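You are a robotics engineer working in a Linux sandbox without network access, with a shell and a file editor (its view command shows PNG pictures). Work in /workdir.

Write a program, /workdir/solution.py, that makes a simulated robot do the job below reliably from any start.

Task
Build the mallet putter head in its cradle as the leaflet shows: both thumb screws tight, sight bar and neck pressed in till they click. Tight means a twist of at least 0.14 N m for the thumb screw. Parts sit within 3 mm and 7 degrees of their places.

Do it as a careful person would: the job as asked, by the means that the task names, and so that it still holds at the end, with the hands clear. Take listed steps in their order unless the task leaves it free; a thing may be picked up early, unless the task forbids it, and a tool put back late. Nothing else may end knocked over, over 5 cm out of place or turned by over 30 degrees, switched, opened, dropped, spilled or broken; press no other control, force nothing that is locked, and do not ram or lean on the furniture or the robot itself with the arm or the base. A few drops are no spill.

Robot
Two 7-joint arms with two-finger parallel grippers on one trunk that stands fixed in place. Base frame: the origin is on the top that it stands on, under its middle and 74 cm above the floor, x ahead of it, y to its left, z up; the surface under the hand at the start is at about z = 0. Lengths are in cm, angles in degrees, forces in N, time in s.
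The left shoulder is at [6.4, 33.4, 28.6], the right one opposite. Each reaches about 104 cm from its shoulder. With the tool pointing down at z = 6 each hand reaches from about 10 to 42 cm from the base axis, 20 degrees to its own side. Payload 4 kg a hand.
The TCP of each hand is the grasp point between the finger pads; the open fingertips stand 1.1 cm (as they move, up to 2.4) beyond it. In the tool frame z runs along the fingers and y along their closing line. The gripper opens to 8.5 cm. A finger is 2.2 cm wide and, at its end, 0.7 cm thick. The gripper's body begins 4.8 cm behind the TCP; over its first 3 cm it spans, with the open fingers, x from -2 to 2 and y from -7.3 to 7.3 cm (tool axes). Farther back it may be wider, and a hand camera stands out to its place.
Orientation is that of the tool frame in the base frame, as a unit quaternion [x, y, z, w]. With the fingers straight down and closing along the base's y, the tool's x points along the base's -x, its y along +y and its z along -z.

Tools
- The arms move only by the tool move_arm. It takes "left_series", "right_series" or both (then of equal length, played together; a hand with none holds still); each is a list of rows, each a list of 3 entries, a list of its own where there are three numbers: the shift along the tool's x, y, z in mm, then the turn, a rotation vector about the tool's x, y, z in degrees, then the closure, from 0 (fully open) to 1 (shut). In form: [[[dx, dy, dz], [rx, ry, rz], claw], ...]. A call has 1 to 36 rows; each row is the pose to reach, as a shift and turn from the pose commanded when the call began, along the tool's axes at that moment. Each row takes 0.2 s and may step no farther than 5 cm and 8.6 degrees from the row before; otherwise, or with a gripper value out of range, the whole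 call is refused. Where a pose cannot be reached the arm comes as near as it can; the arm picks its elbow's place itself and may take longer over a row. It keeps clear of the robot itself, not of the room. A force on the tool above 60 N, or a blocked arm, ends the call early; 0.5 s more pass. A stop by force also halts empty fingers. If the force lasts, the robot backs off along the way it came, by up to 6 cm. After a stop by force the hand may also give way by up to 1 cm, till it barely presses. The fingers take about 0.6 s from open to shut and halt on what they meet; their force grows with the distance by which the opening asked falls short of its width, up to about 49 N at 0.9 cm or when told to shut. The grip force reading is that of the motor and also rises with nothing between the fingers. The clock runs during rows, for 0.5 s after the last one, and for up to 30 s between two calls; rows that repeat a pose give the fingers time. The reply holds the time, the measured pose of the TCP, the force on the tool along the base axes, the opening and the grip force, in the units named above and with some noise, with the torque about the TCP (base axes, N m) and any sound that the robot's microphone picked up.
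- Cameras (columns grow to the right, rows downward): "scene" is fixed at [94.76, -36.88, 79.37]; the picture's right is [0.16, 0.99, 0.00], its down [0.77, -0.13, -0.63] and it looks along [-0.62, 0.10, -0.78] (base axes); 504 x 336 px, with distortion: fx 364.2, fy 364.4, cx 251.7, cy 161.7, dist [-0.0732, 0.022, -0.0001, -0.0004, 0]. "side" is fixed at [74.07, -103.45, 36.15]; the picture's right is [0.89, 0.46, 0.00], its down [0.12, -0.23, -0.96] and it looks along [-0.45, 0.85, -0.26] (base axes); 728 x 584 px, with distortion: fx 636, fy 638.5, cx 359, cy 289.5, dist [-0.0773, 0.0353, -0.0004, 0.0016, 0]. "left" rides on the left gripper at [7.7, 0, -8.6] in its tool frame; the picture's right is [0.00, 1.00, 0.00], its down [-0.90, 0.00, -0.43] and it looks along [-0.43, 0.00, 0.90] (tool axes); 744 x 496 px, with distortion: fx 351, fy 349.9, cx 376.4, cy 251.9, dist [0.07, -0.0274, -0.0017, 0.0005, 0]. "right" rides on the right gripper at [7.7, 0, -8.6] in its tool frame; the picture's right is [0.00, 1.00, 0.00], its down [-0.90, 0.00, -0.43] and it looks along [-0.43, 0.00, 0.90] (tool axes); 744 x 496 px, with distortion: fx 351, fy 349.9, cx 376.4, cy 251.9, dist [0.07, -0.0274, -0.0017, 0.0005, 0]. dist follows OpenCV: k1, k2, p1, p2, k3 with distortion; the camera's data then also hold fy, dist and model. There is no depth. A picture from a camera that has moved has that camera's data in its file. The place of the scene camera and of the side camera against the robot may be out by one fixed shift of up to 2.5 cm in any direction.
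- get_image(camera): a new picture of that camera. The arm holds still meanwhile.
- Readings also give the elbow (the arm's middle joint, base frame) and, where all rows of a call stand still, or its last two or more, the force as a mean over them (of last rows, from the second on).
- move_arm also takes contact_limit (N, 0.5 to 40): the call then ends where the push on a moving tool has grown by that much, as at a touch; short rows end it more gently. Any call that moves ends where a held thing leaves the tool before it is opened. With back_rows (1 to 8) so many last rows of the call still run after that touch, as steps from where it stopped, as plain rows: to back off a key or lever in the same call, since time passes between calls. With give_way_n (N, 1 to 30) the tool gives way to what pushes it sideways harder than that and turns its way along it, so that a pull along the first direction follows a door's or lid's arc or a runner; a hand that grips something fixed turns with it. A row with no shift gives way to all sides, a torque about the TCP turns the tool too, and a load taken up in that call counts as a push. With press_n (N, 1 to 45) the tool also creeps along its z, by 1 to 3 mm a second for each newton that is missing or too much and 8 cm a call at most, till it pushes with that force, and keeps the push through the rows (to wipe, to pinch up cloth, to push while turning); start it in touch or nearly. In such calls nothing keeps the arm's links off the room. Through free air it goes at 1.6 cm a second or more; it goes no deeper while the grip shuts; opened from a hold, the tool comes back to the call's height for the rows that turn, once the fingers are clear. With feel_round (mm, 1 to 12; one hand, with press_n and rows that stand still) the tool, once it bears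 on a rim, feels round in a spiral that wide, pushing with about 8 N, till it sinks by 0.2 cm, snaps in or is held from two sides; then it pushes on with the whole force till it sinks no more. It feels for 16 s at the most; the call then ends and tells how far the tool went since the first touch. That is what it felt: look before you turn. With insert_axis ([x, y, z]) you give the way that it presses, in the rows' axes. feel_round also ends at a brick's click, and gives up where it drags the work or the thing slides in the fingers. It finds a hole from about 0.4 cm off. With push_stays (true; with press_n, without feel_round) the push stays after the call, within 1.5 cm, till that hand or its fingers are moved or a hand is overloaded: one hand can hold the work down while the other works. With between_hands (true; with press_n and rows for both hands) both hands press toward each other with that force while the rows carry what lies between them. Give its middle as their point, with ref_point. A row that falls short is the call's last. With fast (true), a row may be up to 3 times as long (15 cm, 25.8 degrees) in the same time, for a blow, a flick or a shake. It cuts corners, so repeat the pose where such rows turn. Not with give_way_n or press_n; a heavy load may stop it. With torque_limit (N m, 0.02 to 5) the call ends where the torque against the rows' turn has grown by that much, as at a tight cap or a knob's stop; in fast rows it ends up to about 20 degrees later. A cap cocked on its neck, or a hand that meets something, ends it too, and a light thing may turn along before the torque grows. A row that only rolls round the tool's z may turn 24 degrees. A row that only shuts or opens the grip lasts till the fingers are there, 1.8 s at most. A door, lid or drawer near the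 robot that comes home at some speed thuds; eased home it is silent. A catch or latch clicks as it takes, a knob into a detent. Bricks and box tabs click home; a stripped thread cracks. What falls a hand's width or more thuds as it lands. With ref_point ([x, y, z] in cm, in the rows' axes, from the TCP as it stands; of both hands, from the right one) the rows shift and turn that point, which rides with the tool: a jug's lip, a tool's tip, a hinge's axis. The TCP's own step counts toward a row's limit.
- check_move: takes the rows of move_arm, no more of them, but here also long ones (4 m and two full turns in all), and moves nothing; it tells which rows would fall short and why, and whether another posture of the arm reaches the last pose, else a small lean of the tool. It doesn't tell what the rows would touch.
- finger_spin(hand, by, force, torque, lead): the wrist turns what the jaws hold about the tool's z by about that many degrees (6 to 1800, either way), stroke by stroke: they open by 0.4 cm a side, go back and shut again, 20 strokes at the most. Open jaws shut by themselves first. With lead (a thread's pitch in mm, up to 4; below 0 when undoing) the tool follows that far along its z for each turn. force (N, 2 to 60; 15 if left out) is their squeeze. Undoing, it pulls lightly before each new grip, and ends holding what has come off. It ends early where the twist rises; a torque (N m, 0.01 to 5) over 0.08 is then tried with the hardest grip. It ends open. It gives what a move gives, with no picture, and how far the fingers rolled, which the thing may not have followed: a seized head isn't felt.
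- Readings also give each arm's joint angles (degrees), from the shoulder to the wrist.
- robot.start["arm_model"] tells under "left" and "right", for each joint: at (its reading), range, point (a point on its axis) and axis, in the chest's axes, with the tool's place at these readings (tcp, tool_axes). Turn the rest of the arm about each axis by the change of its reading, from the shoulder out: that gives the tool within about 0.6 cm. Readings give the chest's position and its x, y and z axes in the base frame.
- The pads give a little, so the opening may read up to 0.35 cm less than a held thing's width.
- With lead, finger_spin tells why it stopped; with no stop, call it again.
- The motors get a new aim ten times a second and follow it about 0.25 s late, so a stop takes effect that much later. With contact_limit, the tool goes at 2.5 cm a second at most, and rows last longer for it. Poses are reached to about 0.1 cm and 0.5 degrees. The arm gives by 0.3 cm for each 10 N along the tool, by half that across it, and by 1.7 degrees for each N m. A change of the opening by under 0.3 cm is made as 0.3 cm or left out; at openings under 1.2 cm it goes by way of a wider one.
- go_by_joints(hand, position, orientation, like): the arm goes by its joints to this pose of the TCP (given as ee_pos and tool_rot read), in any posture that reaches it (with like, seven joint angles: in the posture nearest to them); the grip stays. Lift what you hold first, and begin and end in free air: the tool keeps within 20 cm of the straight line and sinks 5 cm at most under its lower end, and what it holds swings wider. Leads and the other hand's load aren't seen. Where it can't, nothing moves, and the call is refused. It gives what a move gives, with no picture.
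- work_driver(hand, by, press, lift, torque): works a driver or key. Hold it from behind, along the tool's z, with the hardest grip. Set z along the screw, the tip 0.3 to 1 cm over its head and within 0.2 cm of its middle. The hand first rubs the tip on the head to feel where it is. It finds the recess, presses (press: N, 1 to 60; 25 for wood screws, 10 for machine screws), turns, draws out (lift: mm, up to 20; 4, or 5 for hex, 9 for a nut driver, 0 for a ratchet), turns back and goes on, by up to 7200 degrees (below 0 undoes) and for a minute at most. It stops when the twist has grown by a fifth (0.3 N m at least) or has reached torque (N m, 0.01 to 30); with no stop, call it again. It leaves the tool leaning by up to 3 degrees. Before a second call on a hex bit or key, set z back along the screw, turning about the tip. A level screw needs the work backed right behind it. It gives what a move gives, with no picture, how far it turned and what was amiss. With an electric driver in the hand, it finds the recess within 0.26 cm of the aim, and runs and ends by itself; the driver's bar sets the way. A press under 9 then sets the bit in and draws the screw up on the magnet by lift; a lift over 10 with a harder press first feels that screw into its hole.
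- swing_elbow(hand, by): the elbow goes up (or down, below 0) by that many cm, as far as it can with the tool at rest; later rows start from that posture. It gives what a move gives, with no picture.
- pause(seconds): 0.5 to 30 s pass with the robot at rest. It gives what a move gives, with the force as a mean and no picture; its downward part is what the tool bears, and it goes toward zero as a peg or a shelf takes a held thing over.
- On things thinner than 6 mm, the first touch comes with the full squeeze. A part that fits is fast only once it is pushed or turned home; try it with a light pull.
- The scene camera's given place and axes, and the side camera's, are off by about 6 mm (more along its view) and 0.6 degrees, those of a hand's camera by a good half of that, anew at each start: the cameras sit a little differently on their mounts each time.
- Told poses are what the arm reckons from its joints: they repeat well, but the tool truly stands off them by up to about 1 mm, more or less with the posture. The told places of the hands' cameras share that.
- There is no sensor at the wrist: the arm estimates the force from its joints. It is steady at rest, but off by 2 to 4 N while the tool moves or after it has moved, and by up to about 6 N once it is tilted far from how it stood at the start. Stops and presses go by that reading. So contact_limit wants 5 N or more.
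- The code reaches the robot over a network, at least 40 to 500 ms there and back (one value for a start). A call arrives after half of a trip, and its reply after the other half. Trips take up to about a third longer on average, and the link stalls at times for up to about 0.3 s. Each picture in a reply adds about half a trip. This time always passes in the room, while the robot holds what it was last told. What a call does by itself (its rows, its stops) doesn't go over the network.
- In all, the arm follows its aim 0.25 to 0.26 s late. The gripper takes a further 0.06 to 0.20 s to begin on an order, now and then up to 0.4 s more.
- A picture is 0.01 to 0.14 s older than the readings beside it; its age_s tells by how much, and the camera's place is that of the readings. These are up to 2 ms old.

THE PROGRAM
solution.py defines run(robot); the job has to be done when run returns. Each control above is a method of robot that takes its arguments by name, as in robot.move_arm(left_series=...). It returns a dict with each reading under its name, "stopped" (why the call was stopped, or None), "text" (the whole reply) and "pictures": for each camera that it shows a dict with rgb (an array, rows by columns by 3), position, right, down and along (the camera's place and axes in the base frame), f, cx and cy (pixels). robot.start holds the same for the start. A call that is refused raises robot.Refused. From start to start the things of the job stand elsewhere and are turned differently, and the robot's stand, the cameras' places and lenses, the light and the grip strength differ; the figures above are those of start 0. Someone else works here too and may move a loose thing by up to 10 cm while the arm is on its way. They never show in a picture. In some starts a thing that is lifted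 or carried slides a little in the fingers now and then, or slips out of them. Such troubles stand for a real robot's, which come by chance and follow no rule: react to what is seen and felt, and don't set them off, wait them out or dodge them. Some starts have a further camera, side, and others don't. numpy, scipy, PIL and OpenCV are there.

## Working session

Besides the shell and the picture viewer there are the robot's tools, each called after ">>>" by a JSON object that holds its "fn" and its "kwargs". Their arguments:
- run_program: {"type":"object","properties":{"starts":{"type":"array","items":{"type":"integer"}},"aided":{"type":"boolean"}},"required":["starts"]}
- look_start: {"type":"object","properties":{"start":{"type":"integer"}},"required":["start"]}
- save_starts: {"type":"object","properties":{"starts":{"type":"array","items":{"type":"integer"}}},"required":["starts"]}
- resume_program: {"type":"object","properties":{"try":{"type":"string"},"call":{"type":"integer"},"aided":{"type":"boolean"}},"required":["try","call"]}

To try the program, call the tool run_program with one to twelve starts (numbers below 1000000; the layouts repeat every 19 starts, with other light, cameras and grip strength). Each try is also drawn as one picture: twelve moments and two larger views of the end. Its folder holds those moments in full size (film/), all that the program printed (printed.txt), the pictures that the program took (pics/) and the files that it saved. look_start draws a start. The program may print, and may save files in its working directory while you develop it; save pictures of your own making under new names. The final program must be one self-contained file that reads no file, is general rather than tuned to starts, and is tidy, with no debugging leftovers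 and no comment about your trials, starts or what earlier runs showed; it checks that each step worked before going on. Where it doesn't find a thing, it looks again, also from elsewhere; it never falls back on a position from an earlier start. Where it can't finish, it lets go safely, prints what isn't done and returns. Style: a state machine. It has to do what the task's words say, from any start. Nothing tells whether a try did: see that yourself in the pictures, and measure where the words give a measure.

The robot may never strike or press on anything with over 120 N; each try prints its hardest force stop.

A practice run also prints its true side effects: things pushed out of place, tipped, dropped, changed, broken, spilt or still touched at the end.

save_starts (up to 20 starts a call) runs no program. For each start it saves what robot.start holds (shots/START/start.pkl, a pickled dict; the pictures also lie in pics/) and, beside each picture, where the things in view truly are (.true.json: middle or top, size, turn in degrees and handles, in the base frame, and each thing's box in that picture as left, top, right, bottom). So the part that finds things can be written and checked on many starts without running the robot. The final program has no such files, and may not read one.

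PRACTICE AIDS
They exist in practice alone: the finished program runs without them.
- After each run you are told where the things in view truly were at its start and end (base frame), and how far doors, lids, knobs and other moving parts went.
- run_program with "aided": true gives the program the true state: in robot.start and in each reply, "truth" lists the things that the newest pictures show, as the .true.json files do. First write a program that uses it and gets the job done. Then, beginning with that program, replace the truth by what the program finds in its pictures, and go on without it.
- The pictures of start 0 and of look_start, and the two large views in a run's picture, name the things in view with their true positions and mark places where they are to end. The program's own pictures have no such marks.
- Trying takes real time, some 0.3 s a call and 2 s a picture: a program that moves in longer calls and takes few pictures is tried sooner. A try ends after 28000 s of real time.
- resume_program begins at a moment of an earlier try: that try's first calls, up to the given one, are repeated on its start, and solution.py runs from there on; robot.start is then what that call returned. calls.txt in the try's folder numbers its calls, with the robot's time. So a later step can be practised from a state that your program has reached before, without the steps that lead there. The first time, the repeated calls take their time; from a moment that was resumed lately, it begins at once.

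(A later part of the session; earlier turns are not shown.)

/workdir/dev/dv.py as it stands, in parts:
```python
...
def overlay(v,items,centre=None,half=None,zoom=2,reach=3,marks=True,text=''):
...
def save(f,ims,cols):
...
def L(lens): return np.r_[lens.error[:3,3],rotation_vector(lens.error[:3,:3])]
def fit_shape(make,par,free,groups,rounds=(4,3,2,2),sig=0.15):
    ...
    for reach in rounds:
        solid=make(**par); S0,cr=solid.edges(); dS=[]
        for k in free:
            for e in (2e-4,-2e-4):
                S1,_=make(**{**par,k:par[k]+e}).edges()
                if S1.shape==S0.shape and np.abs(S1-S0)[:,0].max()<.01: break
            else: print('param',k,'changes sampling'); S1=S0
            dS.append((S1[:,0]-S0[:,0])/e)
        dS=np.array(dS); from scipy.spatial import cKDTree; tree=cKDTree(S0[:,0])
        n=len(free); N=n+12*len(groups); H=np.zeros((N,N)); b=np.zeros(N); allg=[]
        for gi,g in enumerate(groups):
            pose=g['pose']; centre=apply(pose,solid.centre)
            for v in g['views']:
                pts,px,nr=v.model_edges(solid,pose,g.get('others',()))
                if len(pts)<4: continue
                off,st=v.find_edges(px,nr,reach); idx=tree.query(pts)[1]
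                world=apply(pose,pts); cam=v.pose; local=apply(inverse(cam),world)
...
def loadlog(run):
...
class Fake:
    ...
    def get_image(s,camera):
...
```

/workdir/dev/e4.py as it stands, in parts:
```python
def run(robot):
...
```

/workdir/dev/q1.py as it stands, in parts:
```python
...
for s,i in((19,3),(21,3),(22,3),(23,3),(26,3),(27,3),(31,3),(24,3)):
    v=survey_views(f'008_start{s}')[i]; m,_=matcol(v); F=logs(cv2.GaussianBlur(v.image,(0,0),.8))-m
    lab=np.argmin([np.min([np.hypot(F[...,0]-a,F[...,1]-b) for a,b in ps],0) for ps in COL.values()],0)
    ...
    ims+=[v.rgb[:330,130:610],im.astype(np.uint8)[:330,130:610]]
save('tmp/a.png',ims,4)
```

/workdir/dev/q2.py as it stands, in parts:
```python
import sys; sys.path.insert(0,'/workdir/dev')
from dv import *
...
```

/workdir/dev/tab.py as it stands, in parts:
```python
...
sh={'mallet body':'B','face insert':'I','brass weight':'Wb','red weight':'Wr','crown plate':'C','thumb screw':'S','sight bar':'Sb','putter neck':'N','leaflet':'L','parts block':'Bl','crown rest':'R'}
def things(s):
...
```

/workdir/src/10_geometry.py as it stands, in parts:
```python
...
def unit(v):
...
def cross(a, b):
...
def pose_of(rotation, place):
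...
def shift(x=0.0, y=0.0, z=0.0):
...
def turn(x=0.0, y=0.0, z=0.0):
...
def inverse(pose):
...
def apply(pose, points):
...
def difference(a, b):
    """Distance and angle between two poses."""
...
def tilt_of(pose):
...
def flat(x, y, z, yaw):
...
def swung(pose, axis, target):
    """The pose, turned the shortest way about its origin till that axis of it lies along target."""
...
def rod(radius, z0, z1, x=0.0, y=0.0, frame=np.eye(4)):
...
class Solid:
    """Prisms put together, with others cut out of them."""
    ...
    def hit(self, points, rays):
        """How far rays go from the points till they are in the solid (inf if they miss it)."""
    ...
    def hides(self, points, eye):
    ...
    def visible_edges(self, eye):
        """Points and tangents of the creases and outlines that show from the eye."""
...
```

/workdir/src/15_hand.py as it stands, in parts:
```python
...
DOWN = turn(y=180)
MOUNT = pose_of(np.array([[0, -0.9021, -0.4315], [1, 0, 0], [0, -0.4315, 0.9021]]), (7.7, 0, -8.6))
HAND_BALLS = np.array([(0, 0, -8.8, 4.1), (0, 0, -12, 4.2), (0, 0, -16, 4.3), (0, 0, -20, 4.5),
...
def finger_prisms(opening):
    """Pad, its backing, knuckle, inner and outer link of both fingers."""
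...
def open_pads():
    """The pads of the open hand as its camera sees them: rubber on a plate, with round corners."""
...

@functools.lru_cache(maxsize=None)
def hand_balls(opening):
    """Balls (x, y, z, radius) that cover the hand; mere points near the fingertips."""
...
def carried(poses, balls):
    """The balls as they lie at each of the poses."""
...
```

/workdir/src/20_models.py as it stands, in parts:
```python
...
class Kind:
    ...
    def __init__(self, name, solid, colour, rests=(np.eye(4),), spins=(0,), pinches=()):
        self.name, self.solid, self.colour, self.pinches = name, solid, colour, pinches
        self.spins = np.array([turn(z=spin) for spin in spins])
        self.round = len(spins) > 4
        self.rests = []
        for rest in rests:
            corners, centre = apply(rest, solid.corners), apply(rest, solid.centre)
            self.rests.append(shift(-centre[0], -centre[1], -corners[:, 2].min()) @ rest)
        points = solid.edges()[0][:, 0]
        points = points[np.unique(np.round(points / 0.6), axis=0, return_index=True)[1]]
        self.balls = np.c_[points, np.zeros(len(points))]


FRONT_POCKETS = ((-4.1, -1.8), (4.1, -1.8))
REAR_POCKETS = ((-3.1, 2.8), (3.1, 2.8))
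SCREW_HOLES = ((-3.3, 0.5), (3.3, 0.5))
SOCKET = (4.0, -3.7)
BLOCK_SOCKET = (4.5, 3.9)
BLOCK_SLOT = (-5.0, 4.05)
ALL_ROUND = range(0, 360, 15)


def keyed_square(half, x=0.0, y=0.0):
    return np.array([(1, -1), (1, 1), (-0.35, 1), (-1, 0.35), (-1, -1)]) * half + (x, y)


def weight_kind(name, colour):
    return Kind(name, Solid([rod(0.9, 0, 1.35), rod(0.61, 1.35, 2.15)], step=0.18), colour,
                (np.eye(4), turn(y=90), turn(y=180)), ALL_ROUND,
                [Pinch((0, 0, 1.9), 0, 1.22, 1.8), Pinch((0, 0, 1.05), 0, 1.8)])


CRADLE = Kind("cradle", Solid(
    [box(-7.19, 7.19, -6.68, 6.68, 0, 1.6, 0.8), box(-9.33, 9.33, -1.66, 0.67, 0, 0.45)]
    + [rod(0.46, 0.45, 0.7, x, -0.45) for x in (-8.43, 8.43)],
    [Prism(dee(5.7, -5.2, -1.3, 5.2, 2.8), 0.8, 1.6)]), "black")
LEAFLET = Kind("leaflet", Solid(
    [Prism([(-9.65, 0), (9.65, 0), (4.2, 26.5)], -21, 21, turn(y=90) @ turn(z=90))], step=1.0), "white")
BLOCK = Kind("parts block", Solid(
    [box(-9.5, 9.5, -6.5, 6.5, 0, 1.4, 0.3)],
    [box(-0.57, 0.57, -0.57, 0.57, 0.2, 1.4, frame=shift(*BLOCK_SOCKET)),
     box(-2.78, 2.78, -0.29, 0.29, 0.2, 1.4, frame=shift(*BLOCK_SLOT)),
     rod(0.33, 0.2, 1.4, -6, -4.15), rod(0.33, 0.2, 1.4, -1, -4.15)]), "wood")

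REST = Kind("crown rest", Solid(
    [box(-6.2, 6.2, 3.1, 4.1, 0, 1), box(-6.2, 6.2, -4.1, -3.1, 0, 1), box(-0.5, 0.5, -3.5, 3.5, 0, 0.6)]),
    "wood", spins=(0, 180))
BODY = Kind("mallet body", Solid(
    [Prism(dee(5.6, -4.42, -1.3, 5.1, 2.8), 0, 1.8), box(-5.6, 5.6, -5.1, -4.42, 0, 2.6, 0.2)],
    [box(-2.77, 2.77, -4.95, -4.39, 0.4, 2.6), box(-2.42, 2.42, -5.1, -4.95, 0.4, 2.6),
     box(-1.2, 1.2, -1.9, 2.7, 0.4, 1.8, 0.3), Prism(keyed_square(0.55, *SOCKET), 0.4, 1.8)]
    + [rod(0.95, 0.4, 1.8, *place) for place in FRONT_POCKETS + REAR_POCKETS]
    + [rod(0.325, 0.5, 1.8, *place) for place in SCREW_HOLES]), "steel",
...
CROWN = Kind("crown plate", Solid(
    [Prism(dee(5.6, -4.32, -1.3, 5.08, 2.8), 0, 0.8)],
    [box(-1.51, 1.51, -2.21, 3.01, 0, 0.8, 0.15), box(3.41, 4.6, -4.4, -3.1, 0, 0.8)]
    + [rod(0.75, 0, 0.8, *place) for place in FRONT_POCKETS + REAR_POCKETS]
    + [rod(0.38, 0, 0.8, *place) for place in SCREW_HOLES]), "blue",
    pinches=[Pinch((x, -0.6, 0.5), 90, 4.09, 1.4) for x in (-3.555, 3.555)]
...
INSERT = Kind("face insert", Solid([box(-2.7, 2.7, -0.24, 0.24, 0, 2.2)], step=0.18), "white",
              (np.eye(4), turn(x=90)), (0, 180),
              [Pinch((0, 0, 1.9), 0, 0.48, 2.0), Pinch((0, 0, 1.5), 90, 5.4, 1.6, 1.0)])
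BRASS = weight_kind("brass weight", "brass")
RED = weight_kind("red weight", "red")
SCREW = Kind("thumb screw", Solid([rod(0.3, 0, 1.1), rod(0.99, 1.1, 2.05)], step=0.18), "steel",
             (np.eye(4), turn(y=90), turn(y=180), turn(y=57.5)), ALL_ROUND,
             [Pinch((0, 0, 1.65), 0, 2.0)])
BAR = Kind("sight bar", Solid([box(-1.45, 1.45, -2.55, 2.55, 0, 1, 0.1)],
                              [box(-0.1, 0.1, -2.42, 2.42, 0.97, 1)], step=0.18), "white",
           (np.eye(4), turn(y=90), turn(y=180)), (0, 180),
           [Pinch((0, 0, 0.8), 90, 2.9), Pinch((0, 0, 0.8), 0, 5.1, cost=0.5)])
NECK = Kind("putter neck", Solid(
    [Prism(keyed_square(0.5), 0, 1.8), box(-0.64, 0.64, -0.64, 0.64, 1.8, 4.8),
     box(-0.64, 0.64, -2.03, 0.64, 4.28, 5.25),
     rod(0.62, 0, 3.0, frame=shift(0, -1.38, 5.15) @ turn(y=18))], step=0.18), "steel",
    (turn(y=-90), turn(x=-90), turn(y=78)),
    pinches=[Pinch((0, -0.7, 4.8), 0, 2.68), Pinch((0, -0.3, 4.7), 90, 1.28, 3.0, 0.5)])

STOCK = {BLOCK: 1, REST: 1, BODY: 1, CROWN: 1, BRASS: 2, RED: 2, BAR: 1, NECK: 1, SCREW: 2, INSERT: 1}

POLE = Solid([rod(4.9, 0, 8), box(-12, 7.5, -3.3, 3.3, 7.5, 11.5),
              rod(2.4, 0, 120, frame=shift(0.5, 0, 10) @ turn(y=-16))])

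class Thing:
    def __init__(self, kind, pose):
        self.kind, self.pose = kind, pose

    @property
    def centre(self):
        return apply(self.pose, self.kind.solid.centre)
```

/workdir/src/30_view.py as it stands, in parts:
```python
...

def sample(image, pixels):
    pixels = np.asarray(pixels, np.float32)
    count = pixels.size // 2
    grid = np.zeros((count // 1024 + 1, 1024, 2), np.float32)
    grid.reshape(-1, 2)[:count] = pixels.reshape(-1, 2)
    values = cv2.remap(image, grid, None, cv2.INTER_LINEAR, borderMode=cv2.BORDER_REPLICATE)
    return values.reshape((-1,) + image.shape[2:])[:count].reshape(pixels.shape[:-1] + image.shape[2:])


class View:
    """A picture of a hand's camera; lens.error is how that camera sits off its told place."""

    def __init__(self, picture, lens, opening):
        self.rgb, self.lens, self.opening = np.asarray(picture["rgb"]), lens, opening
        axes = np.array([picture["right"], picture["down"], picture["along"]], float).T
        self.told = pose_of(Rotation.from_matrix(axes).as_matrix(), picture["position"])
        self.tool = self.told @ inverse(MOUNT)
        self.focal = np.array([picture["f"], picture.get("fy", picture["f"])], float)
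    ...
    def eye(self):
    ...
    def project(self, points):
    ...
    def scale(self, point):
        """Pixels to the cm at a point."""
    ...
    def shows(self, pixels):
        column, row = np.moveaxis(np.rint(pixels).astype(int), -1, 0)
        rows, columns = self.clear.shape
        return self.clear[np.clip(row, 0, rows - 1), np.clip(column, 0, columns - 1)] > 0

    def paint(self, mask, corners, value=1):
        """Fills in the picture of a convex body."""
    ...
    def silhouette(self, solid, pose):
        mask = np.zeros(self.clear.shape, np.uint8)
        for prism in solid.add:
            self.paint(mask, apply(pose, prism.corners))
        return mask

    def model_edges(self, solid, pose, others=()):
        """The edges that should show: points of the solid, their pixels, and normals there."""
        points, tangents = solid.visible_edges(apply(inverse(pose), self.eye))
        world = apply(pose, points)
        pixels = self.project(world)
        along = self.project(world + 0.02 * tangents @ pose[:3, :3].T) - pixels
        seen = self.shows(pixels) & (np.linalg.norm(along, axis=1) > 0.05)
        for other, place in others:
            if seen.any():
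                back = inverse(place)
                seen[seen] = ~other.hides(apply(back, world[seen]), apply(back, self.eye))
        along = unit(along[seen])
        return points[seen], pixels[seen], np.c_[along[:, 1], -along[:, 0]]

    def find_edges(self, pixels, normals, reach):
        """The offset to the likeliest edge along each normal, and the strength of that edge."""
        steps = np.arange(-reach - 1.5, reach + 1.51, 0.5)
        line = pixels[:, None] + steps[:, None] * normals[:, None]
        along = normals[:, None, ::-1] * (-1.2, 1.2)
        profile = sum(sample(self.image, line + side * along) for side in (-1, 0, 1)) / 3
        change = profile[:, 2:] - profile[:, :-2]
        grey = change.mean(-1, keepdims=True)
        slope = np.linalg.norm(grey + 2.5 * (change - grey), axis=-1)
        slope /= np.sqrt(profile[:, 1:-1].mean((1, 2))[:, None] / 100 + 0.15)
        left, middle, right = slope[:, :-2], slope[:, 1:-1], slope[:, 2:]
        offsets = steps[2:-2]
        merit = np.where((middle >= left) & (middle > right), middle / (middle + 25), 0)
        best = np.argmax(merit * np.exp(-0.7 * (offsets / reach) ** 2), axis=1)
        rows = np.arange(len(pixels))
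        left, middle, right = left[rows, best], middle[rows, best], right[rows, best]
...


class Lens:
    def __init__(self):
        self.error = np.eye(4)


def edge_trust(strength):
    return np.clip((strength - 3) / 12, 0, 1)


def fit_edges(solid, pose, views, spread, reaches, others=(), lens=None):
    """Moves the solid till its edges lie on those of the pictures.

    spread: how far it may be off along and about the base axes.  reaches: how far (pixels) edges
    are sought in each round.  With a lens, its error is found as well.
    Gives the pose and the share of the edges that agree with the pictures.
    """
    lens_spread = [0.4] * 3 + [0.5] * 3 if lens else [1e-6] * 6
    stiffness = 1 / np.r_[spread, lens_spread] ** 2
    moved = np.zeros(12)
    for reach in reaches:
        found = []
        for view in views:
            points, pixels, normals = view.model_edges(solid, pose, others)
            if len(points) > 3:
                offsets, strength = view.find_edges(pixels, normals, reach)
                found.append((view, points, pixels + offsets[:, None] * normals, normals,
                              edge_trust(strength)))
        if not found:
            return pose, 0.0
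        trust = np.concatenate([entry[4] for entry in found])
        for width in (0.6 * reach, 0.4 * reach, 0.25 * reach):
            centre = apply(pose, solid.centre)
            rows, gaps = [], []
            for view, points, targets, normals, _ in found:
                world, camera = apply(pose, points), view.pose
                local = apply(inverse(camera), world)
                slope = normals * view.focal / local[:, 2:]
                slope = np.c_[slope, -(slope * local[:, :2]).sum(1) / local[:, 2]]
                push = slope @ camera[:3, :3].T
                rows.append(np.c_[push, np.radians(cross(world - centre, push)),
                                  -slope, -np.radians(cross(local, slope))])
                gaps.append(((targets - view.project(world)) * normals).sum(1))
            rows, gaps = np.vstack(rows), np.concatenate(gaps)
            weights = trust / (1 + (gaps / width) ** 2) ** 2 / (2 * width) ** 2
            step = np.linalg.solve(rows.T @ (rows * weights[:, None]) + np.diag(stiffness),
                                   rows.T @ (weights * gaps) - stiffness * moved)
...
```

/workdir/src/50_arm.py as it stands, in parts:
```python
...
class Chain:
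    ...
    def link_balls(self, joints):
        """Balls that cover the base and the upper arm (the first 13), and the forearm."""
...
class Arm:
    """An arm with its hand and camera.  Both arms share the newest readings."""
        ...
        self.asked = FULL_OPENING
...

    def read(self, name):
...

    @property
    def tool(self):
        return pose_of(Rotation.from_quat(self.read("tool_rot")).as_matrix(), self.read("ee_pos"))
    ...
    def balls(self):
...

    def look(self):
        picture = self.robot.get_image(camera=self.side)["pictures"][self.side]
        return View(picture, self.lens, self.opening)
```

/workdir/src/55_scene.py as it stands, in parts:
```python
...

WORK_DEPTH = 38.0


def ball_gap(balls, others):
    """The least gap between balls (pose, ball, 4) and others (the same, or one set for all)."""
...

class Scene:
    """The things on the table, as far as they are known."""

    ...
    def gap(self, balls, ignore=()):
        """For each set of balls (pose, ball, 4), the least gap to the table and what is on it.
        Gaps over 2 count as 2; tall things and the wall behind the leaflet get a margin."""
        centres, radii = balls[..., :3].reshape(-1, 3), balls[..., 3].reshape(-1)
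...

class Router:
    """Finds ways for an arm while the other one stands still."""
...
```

```bash
cd /workdir && python3 - <<'E'
import re
p='src/30_view.py'; s=open(p).read()
a=s.index('class View:'); b=s.index('    @property\n    def pose(self):')
s=s[:a]+'''class Lens:
    """How a hand's camera sits off its told place."""

    def __init__(self):
        self.error = np.eye(4)


class View:
    """A picture of a hand's camera.  blinds: balls that cover the arms at that time."""

    def __init__(self, picture, lens, tool, opening, blinds):
        self.rgb, self.lens = np.asarray(picture["rgb"]), lens
        self.tool, self.opening, self.blinds = tool, opening, blinds
        axes = np.array([picture["right"], picture["down"], picture["along"]], float).T
        self.told = pose_of(Rotation.from_matrix(axes).as_matrix(), picture["position"])
        self.focal = np.array([picture["f"], picture.get("fy", picture["f"])], float)
        self.middle = np.array([picture["cx"], picture["cy"]], float)
        self.distortion = np.array(picture.get("dist", np.zeros(5)), float)
        self.image = cv2.GaussianBlur(self.rgb.astype(np.float32), (0, 0), 0.7)

    @functools.cached_property
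    def clear(self):
        """The pixels that the robot does not hide."""
        hidden = np.ones(self.rgb.shape[:2], np.uint8)
        hidden[2:-14, 2:-2] = 0
        for prism in finger_prisms(self.opening):
            self.paint(hidden, apply(self.tool, prism.corners))
        for prism in POLE.add:
            self.paint(hidden, prism.corners)
        for ball in self.blinds:
            self.paint(hidden, ball[:3] + ball[3] * GLOBE)
        return cv2.dilate(hidden, np.ones((7, 7), np.uint8)) == 0

    @functools.cached_property
    def colours(self):
        """The name of each pixel's hue, and the log of its brightness, judged against the mat."""
        logs = np.log(cv2.GaussianBlur(self.image, (0, 0), 0.7) + 6)
        red, blue, light = logs[..., 0] - logs[..., 1], logs[..., 2] - logs[..., 1], logs[..., 1]
        green = self.clear & (red < -0.05) & (blue < 0) & (red + blue < -0.25)
        if green.sum() > 500:
            red, blue, light = (plane - np.median(plane[green]) for plane in (red, blue, light))
        else:
            red, blue, light = red + 0.14, blue + 0.2, light - np.median(light)
        nearest = np.argmin([(red - r) ** 2 + (blue - b) ** 2 for _, r, b in HUES], axis=0)
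        return nearest.astype(np.uint8), light

    def coloured(self, colour):
        hues, darkest, lightest = COLOURS[colour]
        nearest, light = self.colours
        return np.array([name in hues for name, _, _ in HUES])[nearest] & (light > darkest) & (light < lightest)

'''+s[b:]
s=s.replace('''def sample(image, pixels):''','''HUES = (("green", 0, 0), ("grey", 0.13, 0.14), ("grey", 0.18, 0.07), ("grey", 0.08, 0.2),
        ("tan", 0.34, -0.15), ("tan", 0.27, -0.06), ("yellow", 0.35, -0.68), ("yellow", 0.25, -0.45),
        ("yellow", 0.12, -0.3), ("red", 0.65, 0.05), ("red", 1.2, 0.05), ("blue", -0.15, 0.58),
        ("blue", 0, 0.38))
COLOURS = {"mat": (["green"], -9, 9), "black": (["grey"], -9, 0.2), "steel": (["grey"], -9, 9),
           "white": (["grey"], 0, 9), "wood": (["tan"], -9, 9), "brass": (["yellow", "tan"], -9, 9),
           "red": (["red"], -9, 9), "blue": (["blue"], -9, 9), "print": (["grey", "blue"], -9, 9)}
GLOBE = unit([way for way in itertools.product((-1, 0, 1), repeat=3) if any(way)])


def sample(image, pixels):''')
s=s.replace("np.clip(column, 0, columns - 1)] > 0","np.clip(column, 0, columns - 1)]")
s=s.replace('''class Lens:
    def __init__(self):
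        self.error = np.eye(4)


def edge_trust''','def edge_trust')
s=s.replace("mask = np.zeros(self.clear.shape, np.uint8)","mask = np.zeros(self.rgb.shape[:2], np.uint8)")
a=s.index('    def model_edges'); b=s.index('    def find_edges')
s=s[:a]+'''    def model_edges(self, solid, pose, others=()):
        """The edges that should show: points of the solid, their pixels, and normals there."""
        points, tangents = solid.visible_edges(apply(inverse(pose), self.eye))
        world = apply(pose, points)
        pixels = self.project(world)
        along = self.project(world + 0.02 * tangents @ pose[:3, :3].T) - pixels
        seen = pixels[:, 1] < len(self.rgb) - 4 if solid is PADS else self.shows(pixels)
        seen &= np.linalg.norm(along, axis=1) > 0.05
        for other in others:
            if seen.any():
                back = inverse(other.pose)
                seen[seen] = ~other.kind.solid.hides(apply(back, world[seen]), apply(back, self.eye))
        along = unit(along[seen])
        return points[seen], pixels[seen], np.c_[along[:, 1], -along[:, 0]]

'''+s[b:]
a=s.index('def edge_trust')
s=s[:a]+'''def edge_trust(strength):
    return np.clip((strength - 3) / 12, 0, 1)


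def fit_edges(solid, pose, views, spread, reaches, others=(), lens=None):
    """Moves the solid till its edges lie on those of the pictures.

    spread: how far it may be off along and about the base axes.  reaches: how far (pixels) edges
    are sought in each round.  others: things that may hide it.  With a lens, its error is found
    as well, from the solid and from the pads of the open hand.
    Gives the pose and the share of the edges that agree with the pictures.
    """
    stiffness = 1 / np.r_[spread, [0.4] * 3 + [0.5] * 3 if lens else [1e-6] * 6] ** 2
    shapes = ([solid] if solid else []) + ([PADS] if lens else [])
    moved = np.zeros(12)
    for reach in reaches:
        found = []
        for view, shape in itertools.product(views, shapes):
            points, pixels, normals = (view.model_edges(PADS, view.tool) if shape is PADS
                                       else view.model_edges(solid, pose, others))
            if len(points) > 3:
                offsets, strength = view.find_edges(pixels, normals, reach)
                found.append((view, shape, points, pixels + offsets[:, None] * normals, normals,
                              edge_trust(strength)))
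        if not found:
            return pose, 0.0
        trust = np.concatenate([entry[-1] for entry in found])
        for width in (0.6 * reach, 0.4 * reach, 0.25 * reach):
            centre = apply(pose, shapes[0].centre)
            rows, gaps = [], []
            for view, shape, points, targets, normals, _ in found:
                world, camera = apply(pose if shape is solid else view.tool, points), view.pose
                local = apply(inverse(camera), world)
                slope = normals * view.focal / local[:, 2:]
                slope = np.c_[slope, -(slope * local[:, :2]).sum(1) / local[:, 2]]
                push = slope @ camera[:3, :3].T * (shape is solid)
                rows.append(np.c_[push, np.radians(cross(world - centre, push)),
                                  -slope, -np.radians(cross(local, slope))])
                gaps.append(((targets - view.project(world)) * normals).sum(1))
            rows, gaps = np.vstack(rows), np.concatenate(gaps)
            weights = trust / (1 + (gaps / width) ** 2) ** 2 / (2 * width) ** 2
            step = np.linalg.solve(rows.T @ (rows * weights[:, None]) + np.diag(stiffness),
                                   rows.T @ (weights * gaps) - stiffness * moved)
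            moved += step
            pose = shift(*centre + step[:3]) @ turn(*step[3:6]) @ shift(*-centre) @ pose
            if lens:
                lens.error = lens.error @ shift(*step[6:9]) @ turn(*step[9:])
    return pose, float(np.mean(trust / (1 + gaps ** 4)))


def calibrate_by_pads(views):
    """Finds the error of a lens from where it shows the pads of the open hand."""
    lens, results = views[0].lens, []
    for x, y in itertools.product((0, -0.5, 0.5), repeat=2):
        lens.error = shift(x, y)
        score = fit_edges(None, np.eye(4), views[:2], [1] * 6, (14, 9, 6, 4, 2), lens=lens)[1]
        results.append((score, lens.error))
    lens.error = max(results, key=lambda result: result[0])[1]
    fit_edges(None, np.eye(4), views, [1] * 6, (3, 2, 2), lens=lens)
'''
open(p,'w').write(s)
p='src/15_hand.py'; s=open(p).read()
s=s.replace("(7.7, 0, -8.6))","(7.66, 0, -8.63))")
s=s.replace('''@functools.lru_cache(maxsize=None)
def hand_balls''','''PADS = open_pads()


@functools.lru_cache(maxsize=None)
def hand_balls''')
open(p,'w').write(s)
E
cat > src/40_find.py <<'E'


# ------------------------------------------------------------------------------------------------
# The scene: what stands where
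# ------------------------------------------------------------------------------------------------

WORK_DEPTH = 38.0
FIRM = (0.5, 0.5, 0.02, 0.02, 0.02, 12)
LOOSE = (0.5, 0.5, 0.5, 8, 8, 12)
CELL = 0.35
TABLE = np.stack(np.meshgrid(np.arange(-12, 82, CELL), np.arange(-72, 62, CELL)), -1)
BERTHS = {INSERT: [shift(*BLOCK_SLOT, 0.2)],
          NECK: [flat(*BLOCK_SOCKET, 0.2, yaw) for yaw in (0, 90, 180, 270)],
          SCREW: [shift(*place, 0.3) for place in BLOCK_HOLES]}


def lifted(points, heights):
    return np.concatenate([points, np.broadcast_to(heights, points.shape[:-1])[..., None]], -1)


def sharpest(views, point, count):
    """The views that show a point largest."""
    views = [view for view in views if view.shows(view.project(point))]
    return sorted(views, key=lambda view: np.linalg.norm(view.eye - point))[:count]


def blobs(image, size):
    return cv2.GaussianBlur(image, (0, 0), size) - cv2.GaussianBlur(image, (0, 0), 2 * size)


class Scene:
    """The things on the table, as far as they are known."""

    def __init__(self):
        self.things = []

    def all(self, kind):
        return [thing for thing in self.things if thing.kind is kind]

    def first(self, kind):
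        return next(iter(self.all(kind)), None)

    def missing(self):
        return [kind for kind, count in STOCK.items() if len(self.all(kind)) < count]

    def around(self, thing, reach):
        return [other for other in self.things if other is not thing and other.kind is not LEAFLET
                and np.linalg.norm(other.centre - thing.centre)
                < other.kind.solid.radius + thing.kind.solid.radius + reach]

    def height(self, places, kind):
        """How high the things that could carry one of this kind stand at the places (x, y)."""
        heights = np.zeros(places.shape[:-1])
        for thing in self.things:
            if thing.kind in CARRIERS[:CARRIERS.index(kind) if kind in CARRIERS else None]:
                near = np.linalg.norm(places - thing.centre[:2], axis=-1) < thing.kind.solid.radius
                if near.any():
                    back = inverse(thing.pose)
                    starts = apply(back, lifted(places[near], 20.0))
                    drop = thing.kind.solid.hit(starts, np.tile(-back[:3, 2], (len(starts), 1)))
                    heights[near] = np.maximum(heights[near], 20 - drop)
        return heights

    def gap(self, balls, ignore=()):
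        """For each set of balls (pose, ball, 4), the least gap to the table and what is on it.
        Gaps over 2 count as 2; tall things and the wall behind the leaflet get a margin."""
        centres, radii = balls[..., :3].reshape(-1, 3), balls[..., 3].reshape(-1)
        gaps = np.minimum(centres[:, 2] - radii, 2.0)
        solids = [(thing.kind.solid, thing.pose, 1.5 if thing.kind is LEAFLET else 0.0)
                  for thing in self.things if thing not in ignore]
        for solid, pose, margin in solids + [(POLE, np.eye(4), 0.7)]:
            corners = apply(pose, solid.corners)
            near = np.flatnonzero(centres[:, 2] - radii < corners[:, 2].max() + 2 + margin)
            for axis in (0, 1):
                reach = radii[near] + 2 + margin
                near = near[(centres[near, axis] + reach > corners[:, axis].min())
                            & (centres[near, axis] - reach < corners[:, axis].max())]
            if len(near):
                distance = solid.distance(apply(inverse(pose), centres[near]))
                gaps[near] = np.minimum(gaps[near], distance - radii[near] - margin)
        cradle = self.first(CRADLE)
        if cradle:
            gaps = np.minimum(gaps, WORK_DEPTH - apply(inverse(cradle.pose), centres)[:, 1] - radii)
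        return gaps.reshape(balls.shape[:2]).min(1)

    def evidence(self, view, colour, but=None):
        """For each pixel 1 if it has the colour, -1 if it has another, and 0 if that tells
        nothing.  What known things show of themselves never counts for the colour."""
        match, telling = view.coloured(colour), view.clear.copy()
        for thing in self.things:
            cover = view.silhouette(thing.kind.solid, thing.pose)
            if thing is but or not cover.any():
                continue
            own = cv2.dilate(cover, np.ones((5, 5), np.uint8)) > 0
            if thing.kind is CRADLE:
                top = view.silhouette(Solid(CRADLE.solid.add[:1]), thing.pose) > 0
                grey, light = view.coloured("steel"), view.colours[1]
                telling &= ~(own & grey & ~top)
                match &= ~(top & grey & (light < np.median(light[cover > 0]) + 0.45))
            elif thing.kind is BLOCK:
                match &= ~(own & view.coloured("wood"))
            elif thing.kind is LEAFLET:
                telling &= ~own
            else:
                telling &= ~(own & view.coloured(thing.kind.colour))
        return np.where(match, 1, -1).astype(np.float32) * telling


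class Search:
    """Looks for things of one kind in some views; but: a known thing that is sought anew."""

    def __init__(self, scene, kind, views, but=None):
        self.scene, self.kind, self.views, self.but = scene, kind, views, but
        self.evidence = {view: scene.evidence(view, kind.colour, but) for view in views}

    def places(self):
        """Where there is about the right amount of the kind's colour, likeliest first."""
        kind = self.kind
        points = lifted(TABLE, self.scene.height(TABLE, kind) + kind.size[2].clip(0, 2) * 0.6)
        total, weights = np.zeros(TABLE.shape[:2]), np.full(TABLE.shape[:2], 1e-9)
        for view, evidence in self.evidence.items():
            values = sample(evidence, view.project(points))
            weight = np.abs(values) * (40 / np.linalg.norm(points - view.eye, axis=-1)) ** 4
            total, weights = total + weight * (values > 0), weights + weight
        size = max(0.4 * kind.solid.radius, 0.7) / CELL
        footprint = np.zeros((101, 101), np.float32)
        for prism in kind.solid.add:
            outline = apply(kind.rests[0], prism.corners)[:, :2] / CELL + 50
            cv2.fillConvexPoly(footprint, cv2.convexHull(np.rint(outline).astype(np.int32)), 1)
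        response = blobs((total / weights).astype(np.float32), size) / blobs(footprint, size).max()
        peaks = response >= cv2.dilate(response, np.ones((2 * int(size) + 1,) * 2, np.uint8))
        peaks &= (response > 0.25) & (weights > 0.1)
        return TABLE[peaks][np.argsort(np.abs(np.log(response[peaks])))]

    def outlines(self, place, count):
        """The resting poses near a place whose outlines match the colour best."""
        kind, cell = self.kind, self.kind.solid.radius / 13
        offsets = cell * np.stack(np.meshgrid(*[np.arange(-31, 32)] * 2), -1)
        levels = np.unique(self.scene.height(place + offsets[22:41:9, 22:41:9], kind).round(1))
        views, matches = sharpest(self.views, np.r_[place, 1.0], 2), []
        for level, rest in itertools.product(levels[:3] if views else (), kind.rests):
            height = level + apply(rest, kind.solid.centre)[2]
            patches = [sample(self.evidence[view], view.project(lifted(place + offsets, height)))
                       for view in views]
            for yaw in kind.yaws(rest):
                pose, total = flat(*place, level, yaw) @ rest, 0
                for view, patch in zip(views, patches):
                    inside = np.zeros((45, 45), np.uint8)
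                    for prism in kind.solid.add:
                        rays = apply(pose, prism.corners) - view.eye
                        shadow = view.eye + rays * (height - view.eye[2]) / rays[:, 2:]
                        outline = np.rint(16 * ((shadow[:, :2] - place) / cell + 22)).astype(np.int32)
                        cv2.fillConvexPoly(inside, cv2.convexHull(outline), 1, shift=4)
                    ring = cv2.dilate(inside, np.ones((5, 5), np.uint8)) - inside
                    template = (inside / inside.sum() - ring / ring.sum()).astype(np.float32)
                    total = total + cv2.matchTemplate(patch, template, cv2.TM_CCORR) / len(views) / 2
                _, score, _, best = cv2.minMaxLoc(total)
                matches.append((score, shift(*cell * (np.array(best) - 9)) @ pose))
        matches.sort(key=lambda match: -match[0])
        chosen = []
        for score, pose in matches:
            if score > max(0.3, matches[0][0] - 0.15) and len(chosen) < count:
                if all(kind.mismatch(pose, other)[1] > 25 or abs(pose[2, 3] - other[2, 3]) > 0.5
                       for other in chosen):
                    chosen.append(pose)
        return chosen

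    def leaning(self, pose):
        """The pose, lowered on to whatever is under it so that its middle comes lowest."""
        centre = apply(pose, self.kind.solid.centre)
        points = apply(pose, self.kind.balls[:, :3]) - centre
        ground = self.scene.height(centre[:2] + 0.9 * points[:, :2], self.kind)
        height, slope_x, slope_y = linprog(
            [1, 0, 0], -np.c_[np.ones(len(points)), points[:, :2]], points[:, 2] - ground,
            bounds=[(0, None), (-0.7, 0.7), (-0.7, 0.7)]).x
        lean = swung(shift(*centre[:2], height), 2, (-slope_x, -slope_y, 1))
        return lean @ shift(*-centre) @ pose

    def agreement(self, pose, views, others):
        """How well the colour fills the outline of the thing at this pose, and ends there."""
        inner, outer = [], []
        for view in views:
            pixels = view.project(apply(pose, self.kind.solid.corners))
            low, high = pixels.min(0), pixels.max(0)
            step = max((high - low).max() / 40, 1.0)
            grid = np.stack(np.meshgrid(*[np.arange(a - 4 * step, b + 4 * step, step)
                                          for a, b in zip(low, high)]), -1)
            rays = view.rays(grid)
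            depths = [thing.kind.solid.hit(apply(inverse(thing.pose), view.eye[None]),
                                           rays @ thing.pose[:3, :3]).reshape(grid.shape[:2])
                      for thing in [Thing(self.kind, pose)] + others]
            inside = np.isfinite(depths[0]) & (depths[0] <= np.min(depths, axis=0) + 0.1)
            near = cv2.dilate(inside.astype(np.uint8), np.ones((7, 7), np.uint8)) > 0
            values = sample(self.evidence[view], grid)
            inner.append(values[inside])
            outer.append(values[near & np.isinf(depths[0])])
        inner, outer = np.concatenate(inner), np.concatenate(outer)
        return (inner.sum() / (0.7 * np.abs(inner).sum() + 0.3 * len(inner) + 1)
                - outer.sum() / (0.7 * np.abs(outer).sum() + 0.3 * len(outer) + 1)) / 2

    def measure(self, pose, spread, error):
        """The thing near a pose that may be off by so many cm, fitted to the edges and rated."""
        thing = Thing(self.kind, pose)
        views = sharpest(self.views, thing.centre, 3)
        if views:
            others = [other for other in self.scene.around(thing, 0.5) if other is not self.but]
            thing.scale = views[0].scale(thing.centre)
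            reaches = np.geomspace(max(error * thing.scale, 3), 2, 4)
            thing.pose, thing.edges = fit_edges(self.kind.solid, pose, views, spread, reaches, others)
            thing.colour = self.agreement(thing.pose, views, others)
        return thing

    def examine(self, place):
        """The best reading of what lies at a place, or None."""
        error = 0.25 + 0.09 * self.kind.solid.radius
        found = [self.measure(pose, FIRM, error) for pose in self.outlines(place, 4)]
        best = max(found, key=lambda thing: thing.score, default=None)
        if best and self.kind not in (CRADLE, BLOCK, REST):
            starts = [best.pose] + [self.leaning(thing.pose) for thing in found[:2]]
            for pose in starts[:1] + [pose for pose in starts[1:] if difference(pose, best.pose)[1] > 12]:
                thing = self.measure(pose, LOOSE, error)
                if thing.score > best.score + 0.05:
                    best = thing
        return best

    def candidates(self, wanted):
        """Readings of the likely places, till enough of them are beyond doubt."""
        block, found = self.scene.first(BLOCK), []
        if block:
            found = [self.measure(block.pose @ berth, FIRM, 0.3) for berth in BERTHS.get(self.kind, ())]
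        for place in self.places()[:wanted + 5]:
            sure = [thing for thing in found if thing.score > SURE]
            if len(sure) >= wanted:
                break
            if not any(np.linalg.norm(thing.centre[:2] - place) < self.kind.solid.radius for thing in sure):
                found.append(self.examine(place))
        return [thing for thing in found if thing and thing.score > LIKELY]


def find_things(scene, views):
    """Adds to the scene the missing things that the views show; large ones first."""
    groups = [[kind] for kind in CARRIERS] + [[kind for kind in STOCK if kind not in CARRIERS]]
    for kinds in groups:
        found = [thing for kind in kinds if kind in scene.missing()
                 for thing in Search(scene, kind, views).candidates(STOCK[kind] - len(scene.all(kind)))]
        added = []
        for thing in sorted(found, key=lambda thing: -thing.score - 0.01 * thing.kind.solid.radius):
            if thing.kind in scene.missing() and not any(thing.overlaps(other) for other in added):
                added.append(thing)
                scene.things.append(thing)
        if kinds == [CRADLE]:
            if CRADLE in scene.missing():
                return
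            if not scene.first(LEAFLET):
                scene.things.append(find_leaflet(scene, views))


def find_leaflet(scene, views):
    """The leaflet stands behind the cradle: print within the rim of its front, and none without."""
    front = shift(y=-9.65) @ turn(x=-27.6)
    along, up = np.linspace(-20, 20, 15), np.linspace(1, 22, 6)
    inside = apply(front, [(x, 0, 0.8) for x in along] + [(x, 0, z) for x in (-20.2, 20.2) for z in up])
    outside = np.vstack([[(x, -10.8, 0) for x in along],
                         apply(front, [(x, 0, z) for x in (-22, 22) for z in up])])
    points, signs = np.vstack([inside, outside]), np.repeat([1, -1], len(inside))
    maps = [(view, scene.evidence(view, "print")) for view in views]
    cradle, generator = scene.first(CRADLE).pose, np.random.default_rng(0)
    guesses = generator.uniform((-30, 15, -30), (30, 40, 30), (6000, 3))
    for scatter in (2.0, 1.0, 0.5, 0.0):
        poses = np.array([cradle @ flat(x, y, 0, yaw) for x, y, yaw in guesses])
        world = carried(poses, np.c_[points, signs])[..., :3]
        scores = sum(sample(evidence, view.project(world)) @ signs for view, evidence in maps)
        best = np.argsort(-scores)[:60]
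        guesses = np.repeat(guesses[best], 25, 0) + generator.normal(0, scatter, (1500, 3)) * (1.5, 0.4, 1)
    return Thing(LEAFLET, poses[best[0]])
E
python3 - <<'E'
p='/workdir/src/20_models.py'; s=open(p).read()
s=s.replace('''        self.balls = np.c_[points, np.zeros(len(points))]
''','''        self.balls = np.c_[points, np.zeros(len(points))]
        self.size = np.ptp(apply(self.rests[0], solid.corners), axis=0)

    def yaws(self, rest):
        """The turns worth telling apart when it lies like this."""
        if abs(rest[2, 2]) < 0.99:
            return range(0, 360, 15)
        return [0] if self.round else range(0, 360 // len(self.spins), 10)

    def alike(self, pose, model):
        """Of the poses that look like the pose, the one that is turned most like the model."""
        if self.round:
            turned = swung(model, 2, pose[:3, 2])
            return pose_of(turned[:3, :3], pose[:3, 3])
        return min(pose @ self.spins, key=lambda other: difference(other, model)[1])

    def mismatch(self, pose, model):
        """Distance and angle between two poses, as far as they show."""
        middle = shift(*self.solid.centre)
        return difference(self.alike(pose, model) @ middle, model @ middle)
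''')
s=s.replace("BLOCK_SLOT = (-5.0, 4.05)\n","BLOCK_SLOT = (-5.0, 4.05)\nBLOCK_HOLES = ((-6.0, -4.15), (-1.0, -4.15))\n")
s=s.replace('''frame=shift(*BLOCK_SLOT)),
     rod(0.33, 0.2, 1.4, -6, -4.15), rod(0.33, 0.2, 1.4, -1, -4.15)]), "wood")''','''frame=shift(*BLOCK_SLOT))]
    + [rod(0.33, 0.2, 1.4, *place) for place in BLOCK_HOLES]), "wood")''')
s=s.replace('''STOCK = {BLOCK: 1, REST: 1, BODY: 1, CROWN: 1, BRASS: 2, RED: 2, BAR: 1, NECK: 1, SCREW: 2, INSERT: 1}
''','''STOCK = {CRADLE: 1, BLOCK: 1, BODY: 1, CROWN: 1, REST: 1, BRASS: 2, RED: 2, BAR: 1, NECK: 1, SCREW: 2,
         INSERT: 1}
CARRIERS = [CRADLE, BLOCK, BODY, CROWN, REST]
LIKELY, SURE = 0.3, 0.6
''')
a=s.index('class Thing:')
s=s[:a]+'''class Thing:
    """edges, colour: how well these agreed with the pictures.  scale: their pixels to the cm."""

    def __init__(self, kind, pose):
        self.kind, self.pose = kind, pose
        self.edges = self.colour = self.scale = 0.0

    @property
    def centre(self):
        return apply(self.pose, self.kind.solid.centre)

    @property
    def score(self):
        return np.sqrt(self.edges * max(self.colour, 0.0))

    def overlaps(self, other):
        return any(a.kind.solid.distance(apply(inverse(a.pose), points)).min() < -0.2
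                   for a, b in ((self, other), (other, self))
                   for points in [np.vstack([b.centre, apply(b.pose, b.kind.balls[:, :3])])])
'''
open(p,'w').write(s)
p='/workdir/src/00_head.py'; s=open(p).read()
s=s.replace("from scipy.spatial","from scipy.optimize import linprog\nfrom scipy.spatial")
open(p,'w').write(s)
p='/workdir/src/55_scene.py'; s=open(p).read()
a=s.index('class Scene:'); b=s.index('class Router:')
s=s[:a]+s[b:]; s=s.replace("WORK_DEPTH = 38.0\n\n\n","")
open(p,'w').write(s)
p='/workdir/src/50_arm.py'; s=open(p).read()
s=s.replace('''    def look(self):
        picture = self.robot.get_image(camera=self.side)["pictures"][self.side]
        return View(picture, self.lens, self.opening)''','''    def view(self, picture, other):
        blinds = np.vstack([self.chain.link_balls(self.joints)[:13], other.balls()])
        return View(picture, self.lens, self.tool, self.opening, blinds)

    def look(self, other):
        return self.view(self.robot.get_image(camera=self.side)["pictures"][self.side], other)''')
open(p,'w').write(s)
E
cat >> dev/dv.py <<'E'
def replay_views(run,lenses=None):
    """all hand views of a logged run, with readings and blinds as the program would have them"""
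    log=loadlog(run); st=log[0][2]
    class Rb: start=st
    R=dict(st); arms={s:Arm(Rb,s,R) for s in('left','right')}; vs=[]
    for i,(n,k,r) in enumerate(log):
        R.update(r)
        for c,p in (r.get('pictures') or {}).items():
            if c in arms:
                v=arms[c].view(p,arms['left' if c=='right' else 'right']); v.name=f'{run[4:]} {c[0]}{len(vs)} call{i}'; v.side=c; v.call=i; v.truth=r.get('truth'); vs.append(v)
    return vs
def show(v,things,zoom=1,centre=None,half=None,text=''):
    im=overlay(v,[(t.kind.solid,t.pose) for t in things],centre,half,zoom,text=text); return im
E
cat > dev/d1.py <<'E'
import sys; sys.path.insert(0,'/workdir/dev')
from dv import *
from tab import things,sh
ims=[]
for s in map(int,sys.argv[1:]):
    vs=replay_views(f'008_start{s}'); t=time.time()
    for side in('left','right'): calibrate_by_pads([v for v in vs if v.side==side])
    t1=time.time(); sc=Scene(); use=vs[:4]; find_things(sc,use); T=things(s%19); out=[]
    for th in sc.things:
        c=[u for u in T if u['name']==th.kind.name]; n=sh.get(th.kind.name,'Cr')
        if not c: out.append('%s %.2f/%.2f'%(n,th.edges,th.colour)); continue
        u=min(c,key=lambda u:np.linalg.norm(th.centre-u['centre'])); d=np.linalg.norm(th.centre-u['centre'])
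        out.append('%s%s %.2f/%.2f d%.1f t%d/%d'%('!!' if d>.7 or abs(tilt_of(th.pose)-u['tilt'])>8 else '',n,th.edges,th.colour,d,tilt_of(th.pose),u['tilt']))
    print(s,'cal %.0fs find %.0fs'%(t1-t,time.time()-t1),'MISSING',[k.name for k in sc.missing()],' | '.join(out),flush=True)
    ims.append(show(vs[3],sc.things,1.25))
save('tmp/a%s.png'%sys.argv[1],ims,2)
E
export OMP_NUM_THREADS=1 OPENBLAS_NUM_THREADS=1; python3 dev/d1.py 19 21 & python3 dev/d1.py 22 27; wait
```

```text
22 cal 0s find 3s MISSING [] Cr 0.74/0.79 | L 0.00/0.00 d0.7 t0/0 | Bl 0.88/0.93 d0.1 t0/0 | B 0.83/0.91 d0.1 t0/0 | C 0.87/0.95 d0.1 t0/0 | R 0.87/0.94 d0.0 t0/0 | !!Wr 0.88/0.90 d0.2 t169/0 | Sb 0.91/0.79 d0.3 t26/28 | Wr 0.83/0.85 d0.1 t0/0 | I 0.84/0.79 d0.1 t0/0 | Wb 0.79/0.76 d0.1 t0/0 | S 0.80/0.72 d0.1 t0/0 | N 0.77/0.63 d0.1 t89/90 | !!Wb 0.74/0.70 d0.5 t177/0 | S 0.62/0.61 d0.1 t57/57
19 cal 0s find 5s MISSING [] Cr 0.80/0.88 | !!L 0.00/0.00 d0.8 t0/0 | Bl 0.88/0.92 d0.1 t0/0 | B 0.83/0.87 d0.0 t0/0 | C 0.82/0.83 d0.1 t7/8 | R 0.82/0.86 d0.0 t0/0 | Sb 0.89/0.78 d0.0 t0/0 | !!Wr 0.87/0.80 d0.4 t100/0 | Wb 0.76/0.82 d0.1 t0/0 | I 0.91/0.65 d0.0 t0/0 | Wr 0.68/0.86 d0.1 t0/0 | Wb 0.77/0.72 d0.1 t0/0 | !!S 0.72/0.75 d1.3 t57/0 | S 0.71/0.68 d0.1 t90/90 | !!N 0.25/0.56 d81.1 t89/90
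21 cal 0s find 4s MISSING ['putter neck'] Cr 0.49/0.80 | L 0.00/0.00 d0.5 t0/0 | Bl 0.67/0.88 d0.2 t0/0 | B 0.72/0.77 d0.6 t0/0 | C 0.85/0.94 d0.2 t6/6 | R 0.78/0.80 d0.0 t0/0 | !!Wr 0.95/0.89 d0.5 t170/0 | Wb 0.79/0.90 d0.2 t0/0 | Sb 0.78/0.74 d0.4 t6/0 | Wr 0.68/0.87 d0.1 t0/0 | I 0.91/0.61 d0.2 t0/0 | S 0.59/0.77 d0.0 t0/0 | Wb 0.66/0.58 d0.6 t3/0 | S 0.48/0.59 d0.0 t0/0Traceback (most recent call last):
  File "/workdir/dev/d1.py", line 8, in <module>
    t1=time.time(); sc=Scene(); use=vs[:4]; find_things(sc,use); T=things(s%19); out=[]
                                            ~~~~~~~~~~~^^^^^^^^
  File "/workdir/src/40_find.py", line 245, in find_things
    for thing in Search(scene, kind, views).candidates(STOCK[kind] - len(scene.all(kind)))]
                 ~~~~~~~~~~~~~~~~~~~~~~~~~~~~~~~~~~~~~^^^^^^^^^^^^^^^^^^^^^^^^^^^^^^^^^^^^
  File "/workdir/src/40_find.py", line 232, in candidates
    sure = [thing for thing in found if thing.score > SURE]
                                        ^^^^^^^^^^^
AttributeError: 'NoneType' object has no attribute 'score'
```

```bash
cd /workdir && python3 - <<'E'
p='/workdir/src/40_find.py'; s=open(p).read()
s=s.replace('''        """The best reading of what lies at a place, or None."""''','''        """The best reading of what lies at a place."""''')
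s=s.replace('''default=None)
        if best and self.kind not in''','''default=Thing(self.kind, shift(*place)))
        if found and self.kind not in''')
s=s.replace("if thing and thing.score > LIKELY","if thing.score > LIKELY")
open(p,'w').write(s)
E
cat > dev/d2.py <<'E'
import sys; sys.path.insert(0,'/workdir/dev')
from dv import *
from tab import things,sh
for s in (19,20,21,22,23,24,26,27,30,31):
    vs=replay_views(f'008_start{s}')
    for side in('left','right'):
        ws=[v for v in vs if v.side==side]; calibrate_by_pads(ws); print(s,side,L(ws[0].lens),'%.2f'%fit_edges(None,np.eye(4),ws,[1]*6,(2,),lens=ws[0].lens)[1],end='  ')
    print()
    if s in(19,21):
        sc=Scene(); use=vs[:4]; find_things(sc,use); sc.things=[t for t in sc.things if t.kind in CARRIERS+[LEAFLET]]
        S=Search(sc,NECK,use); print([t['centre'] for t in things(s%19) if 'neck' in t['name']],S.places().round(0).tolist())
        if s==21: save('tmp/a.png',[show(v,sc.things,1.25) for v in use],2)
E
export OMP_NUM_THREADS=1 OPENBLAS_NUM_THREADS=1; python3 dev/d2.py
```

```text
19 left [ 0.551  0.316  0.224 -0.23   0.091  0.201] 0.63  19 right [ 0.249  0.104  0.112 -0.131  0.303 -0.136] 0.71  
[[23.3, -38.2, 1.1]] [[9.0, 56.0], [-0.0, 47.0], [43.0, 41.0], [3.0, -43.0], [31.0, -72.0], [28.0, 6.0], [10.0, -50.0], [23.0, -38.0], [40.0, 47.0], [28.0, 56.0], [-7.0, 51.0], [-8.0, -50.0], [-12.0, 33.0], [23.0, -62.0], [42.0, 58.0], [35.0, -52.0], [-12.0, -29.0], [36.0, 62.0], [23.0, 44.0], [35.0, -32.0], [31.0, -38.0], [50.0, 33.0], [25.0, 14.0]]
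20 left [ 0.046 -0.262 -0.338 -0.049 -0.028 -0.161] 0.41  20 right [-0.43  -0.243 -0.001  0.059 -0.412  0.181] 0.30  
21 left [0.036 0.176 0.033 0.078 0.158 0.068] 0.65  21 right [-0.365  0.003  0.111  0.108  0.276 -0.441] 0.32  
[[40.0, -21.3, 1.1]] [[-8.0, 29.0], [-9.0, -30.0], [-9.0, 12.0], [-8.0, -21.0], [-12.0, -31.0], [27.0, 54.0], [-8.0, -12.0], [-12.0, 31.0], [40.0, -21.0], [80.0, -0.0], [-8.0, 19.0], [23.0, 62.0], [67.0, 43.0], [82.0, 19.0], [47.0, 54.0], [8.0, 53.0], [-7.0, 50.0], [27.0, -26.0], [82.0, -45.0], [82.0, -60.0], [-7.0, -50.0], [73.0, -72.0], [39.0, -10.0], [-6.0, -4.0], [37.0, -34.0], [64.0, -2.0], [-1.0, -6.0], [56.0, -1.0], [51.0, -1.0], [69.0, -2.0], [30.0, 22.0], [32.0, -42.0]]
22 left [ 0.195 -0.472  0.012 -0.104  0.216 -0.477] 0.62  22 right [ 0.131 -0.032 -0.073  0.156  0.489 -0.211] 0.59  
23 left [ 0.046 -0.292 -0.184 -0.135  0.076  0.289] 0.44  23 right [ 0.007 -0.069  0.161  0.191  0.21   0.162] 0.47  
24 left [ 0.104  0.345  0.092 -0.025  0.095  0.11 ] 0.50  24 right [ 0.003  0.067 -0.304 -0.08   0.437 -0.026] 0.42  
26 left [ 0.191 -0.032 -0.032 -0.055 -0.314 -0.219] 0.31  26 right [-0.006  0.082  0.078  0.292 -0.013 -0.316] 0.61  
27 left [-0.129 -0.066  0.176  0.214  0.017 -0.204] 0.50  27 right [-0.21   0.166 -0.418  0.117  0.102 -0.029] 0.44  
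30 left [-0.06   0.013 -0.186  0.1   -0.148  0.123] 0.61  30 right [0.363 0.097 0.249 0.007 0.069 0.141] 0.34  
31 left [ 0.043  0.139  0.091  0.396 -0.109 -0.062] 0.57  31 right [-0.432  0.133 -0.421 -0.283 -0.057 -0.692] 0.32  
```

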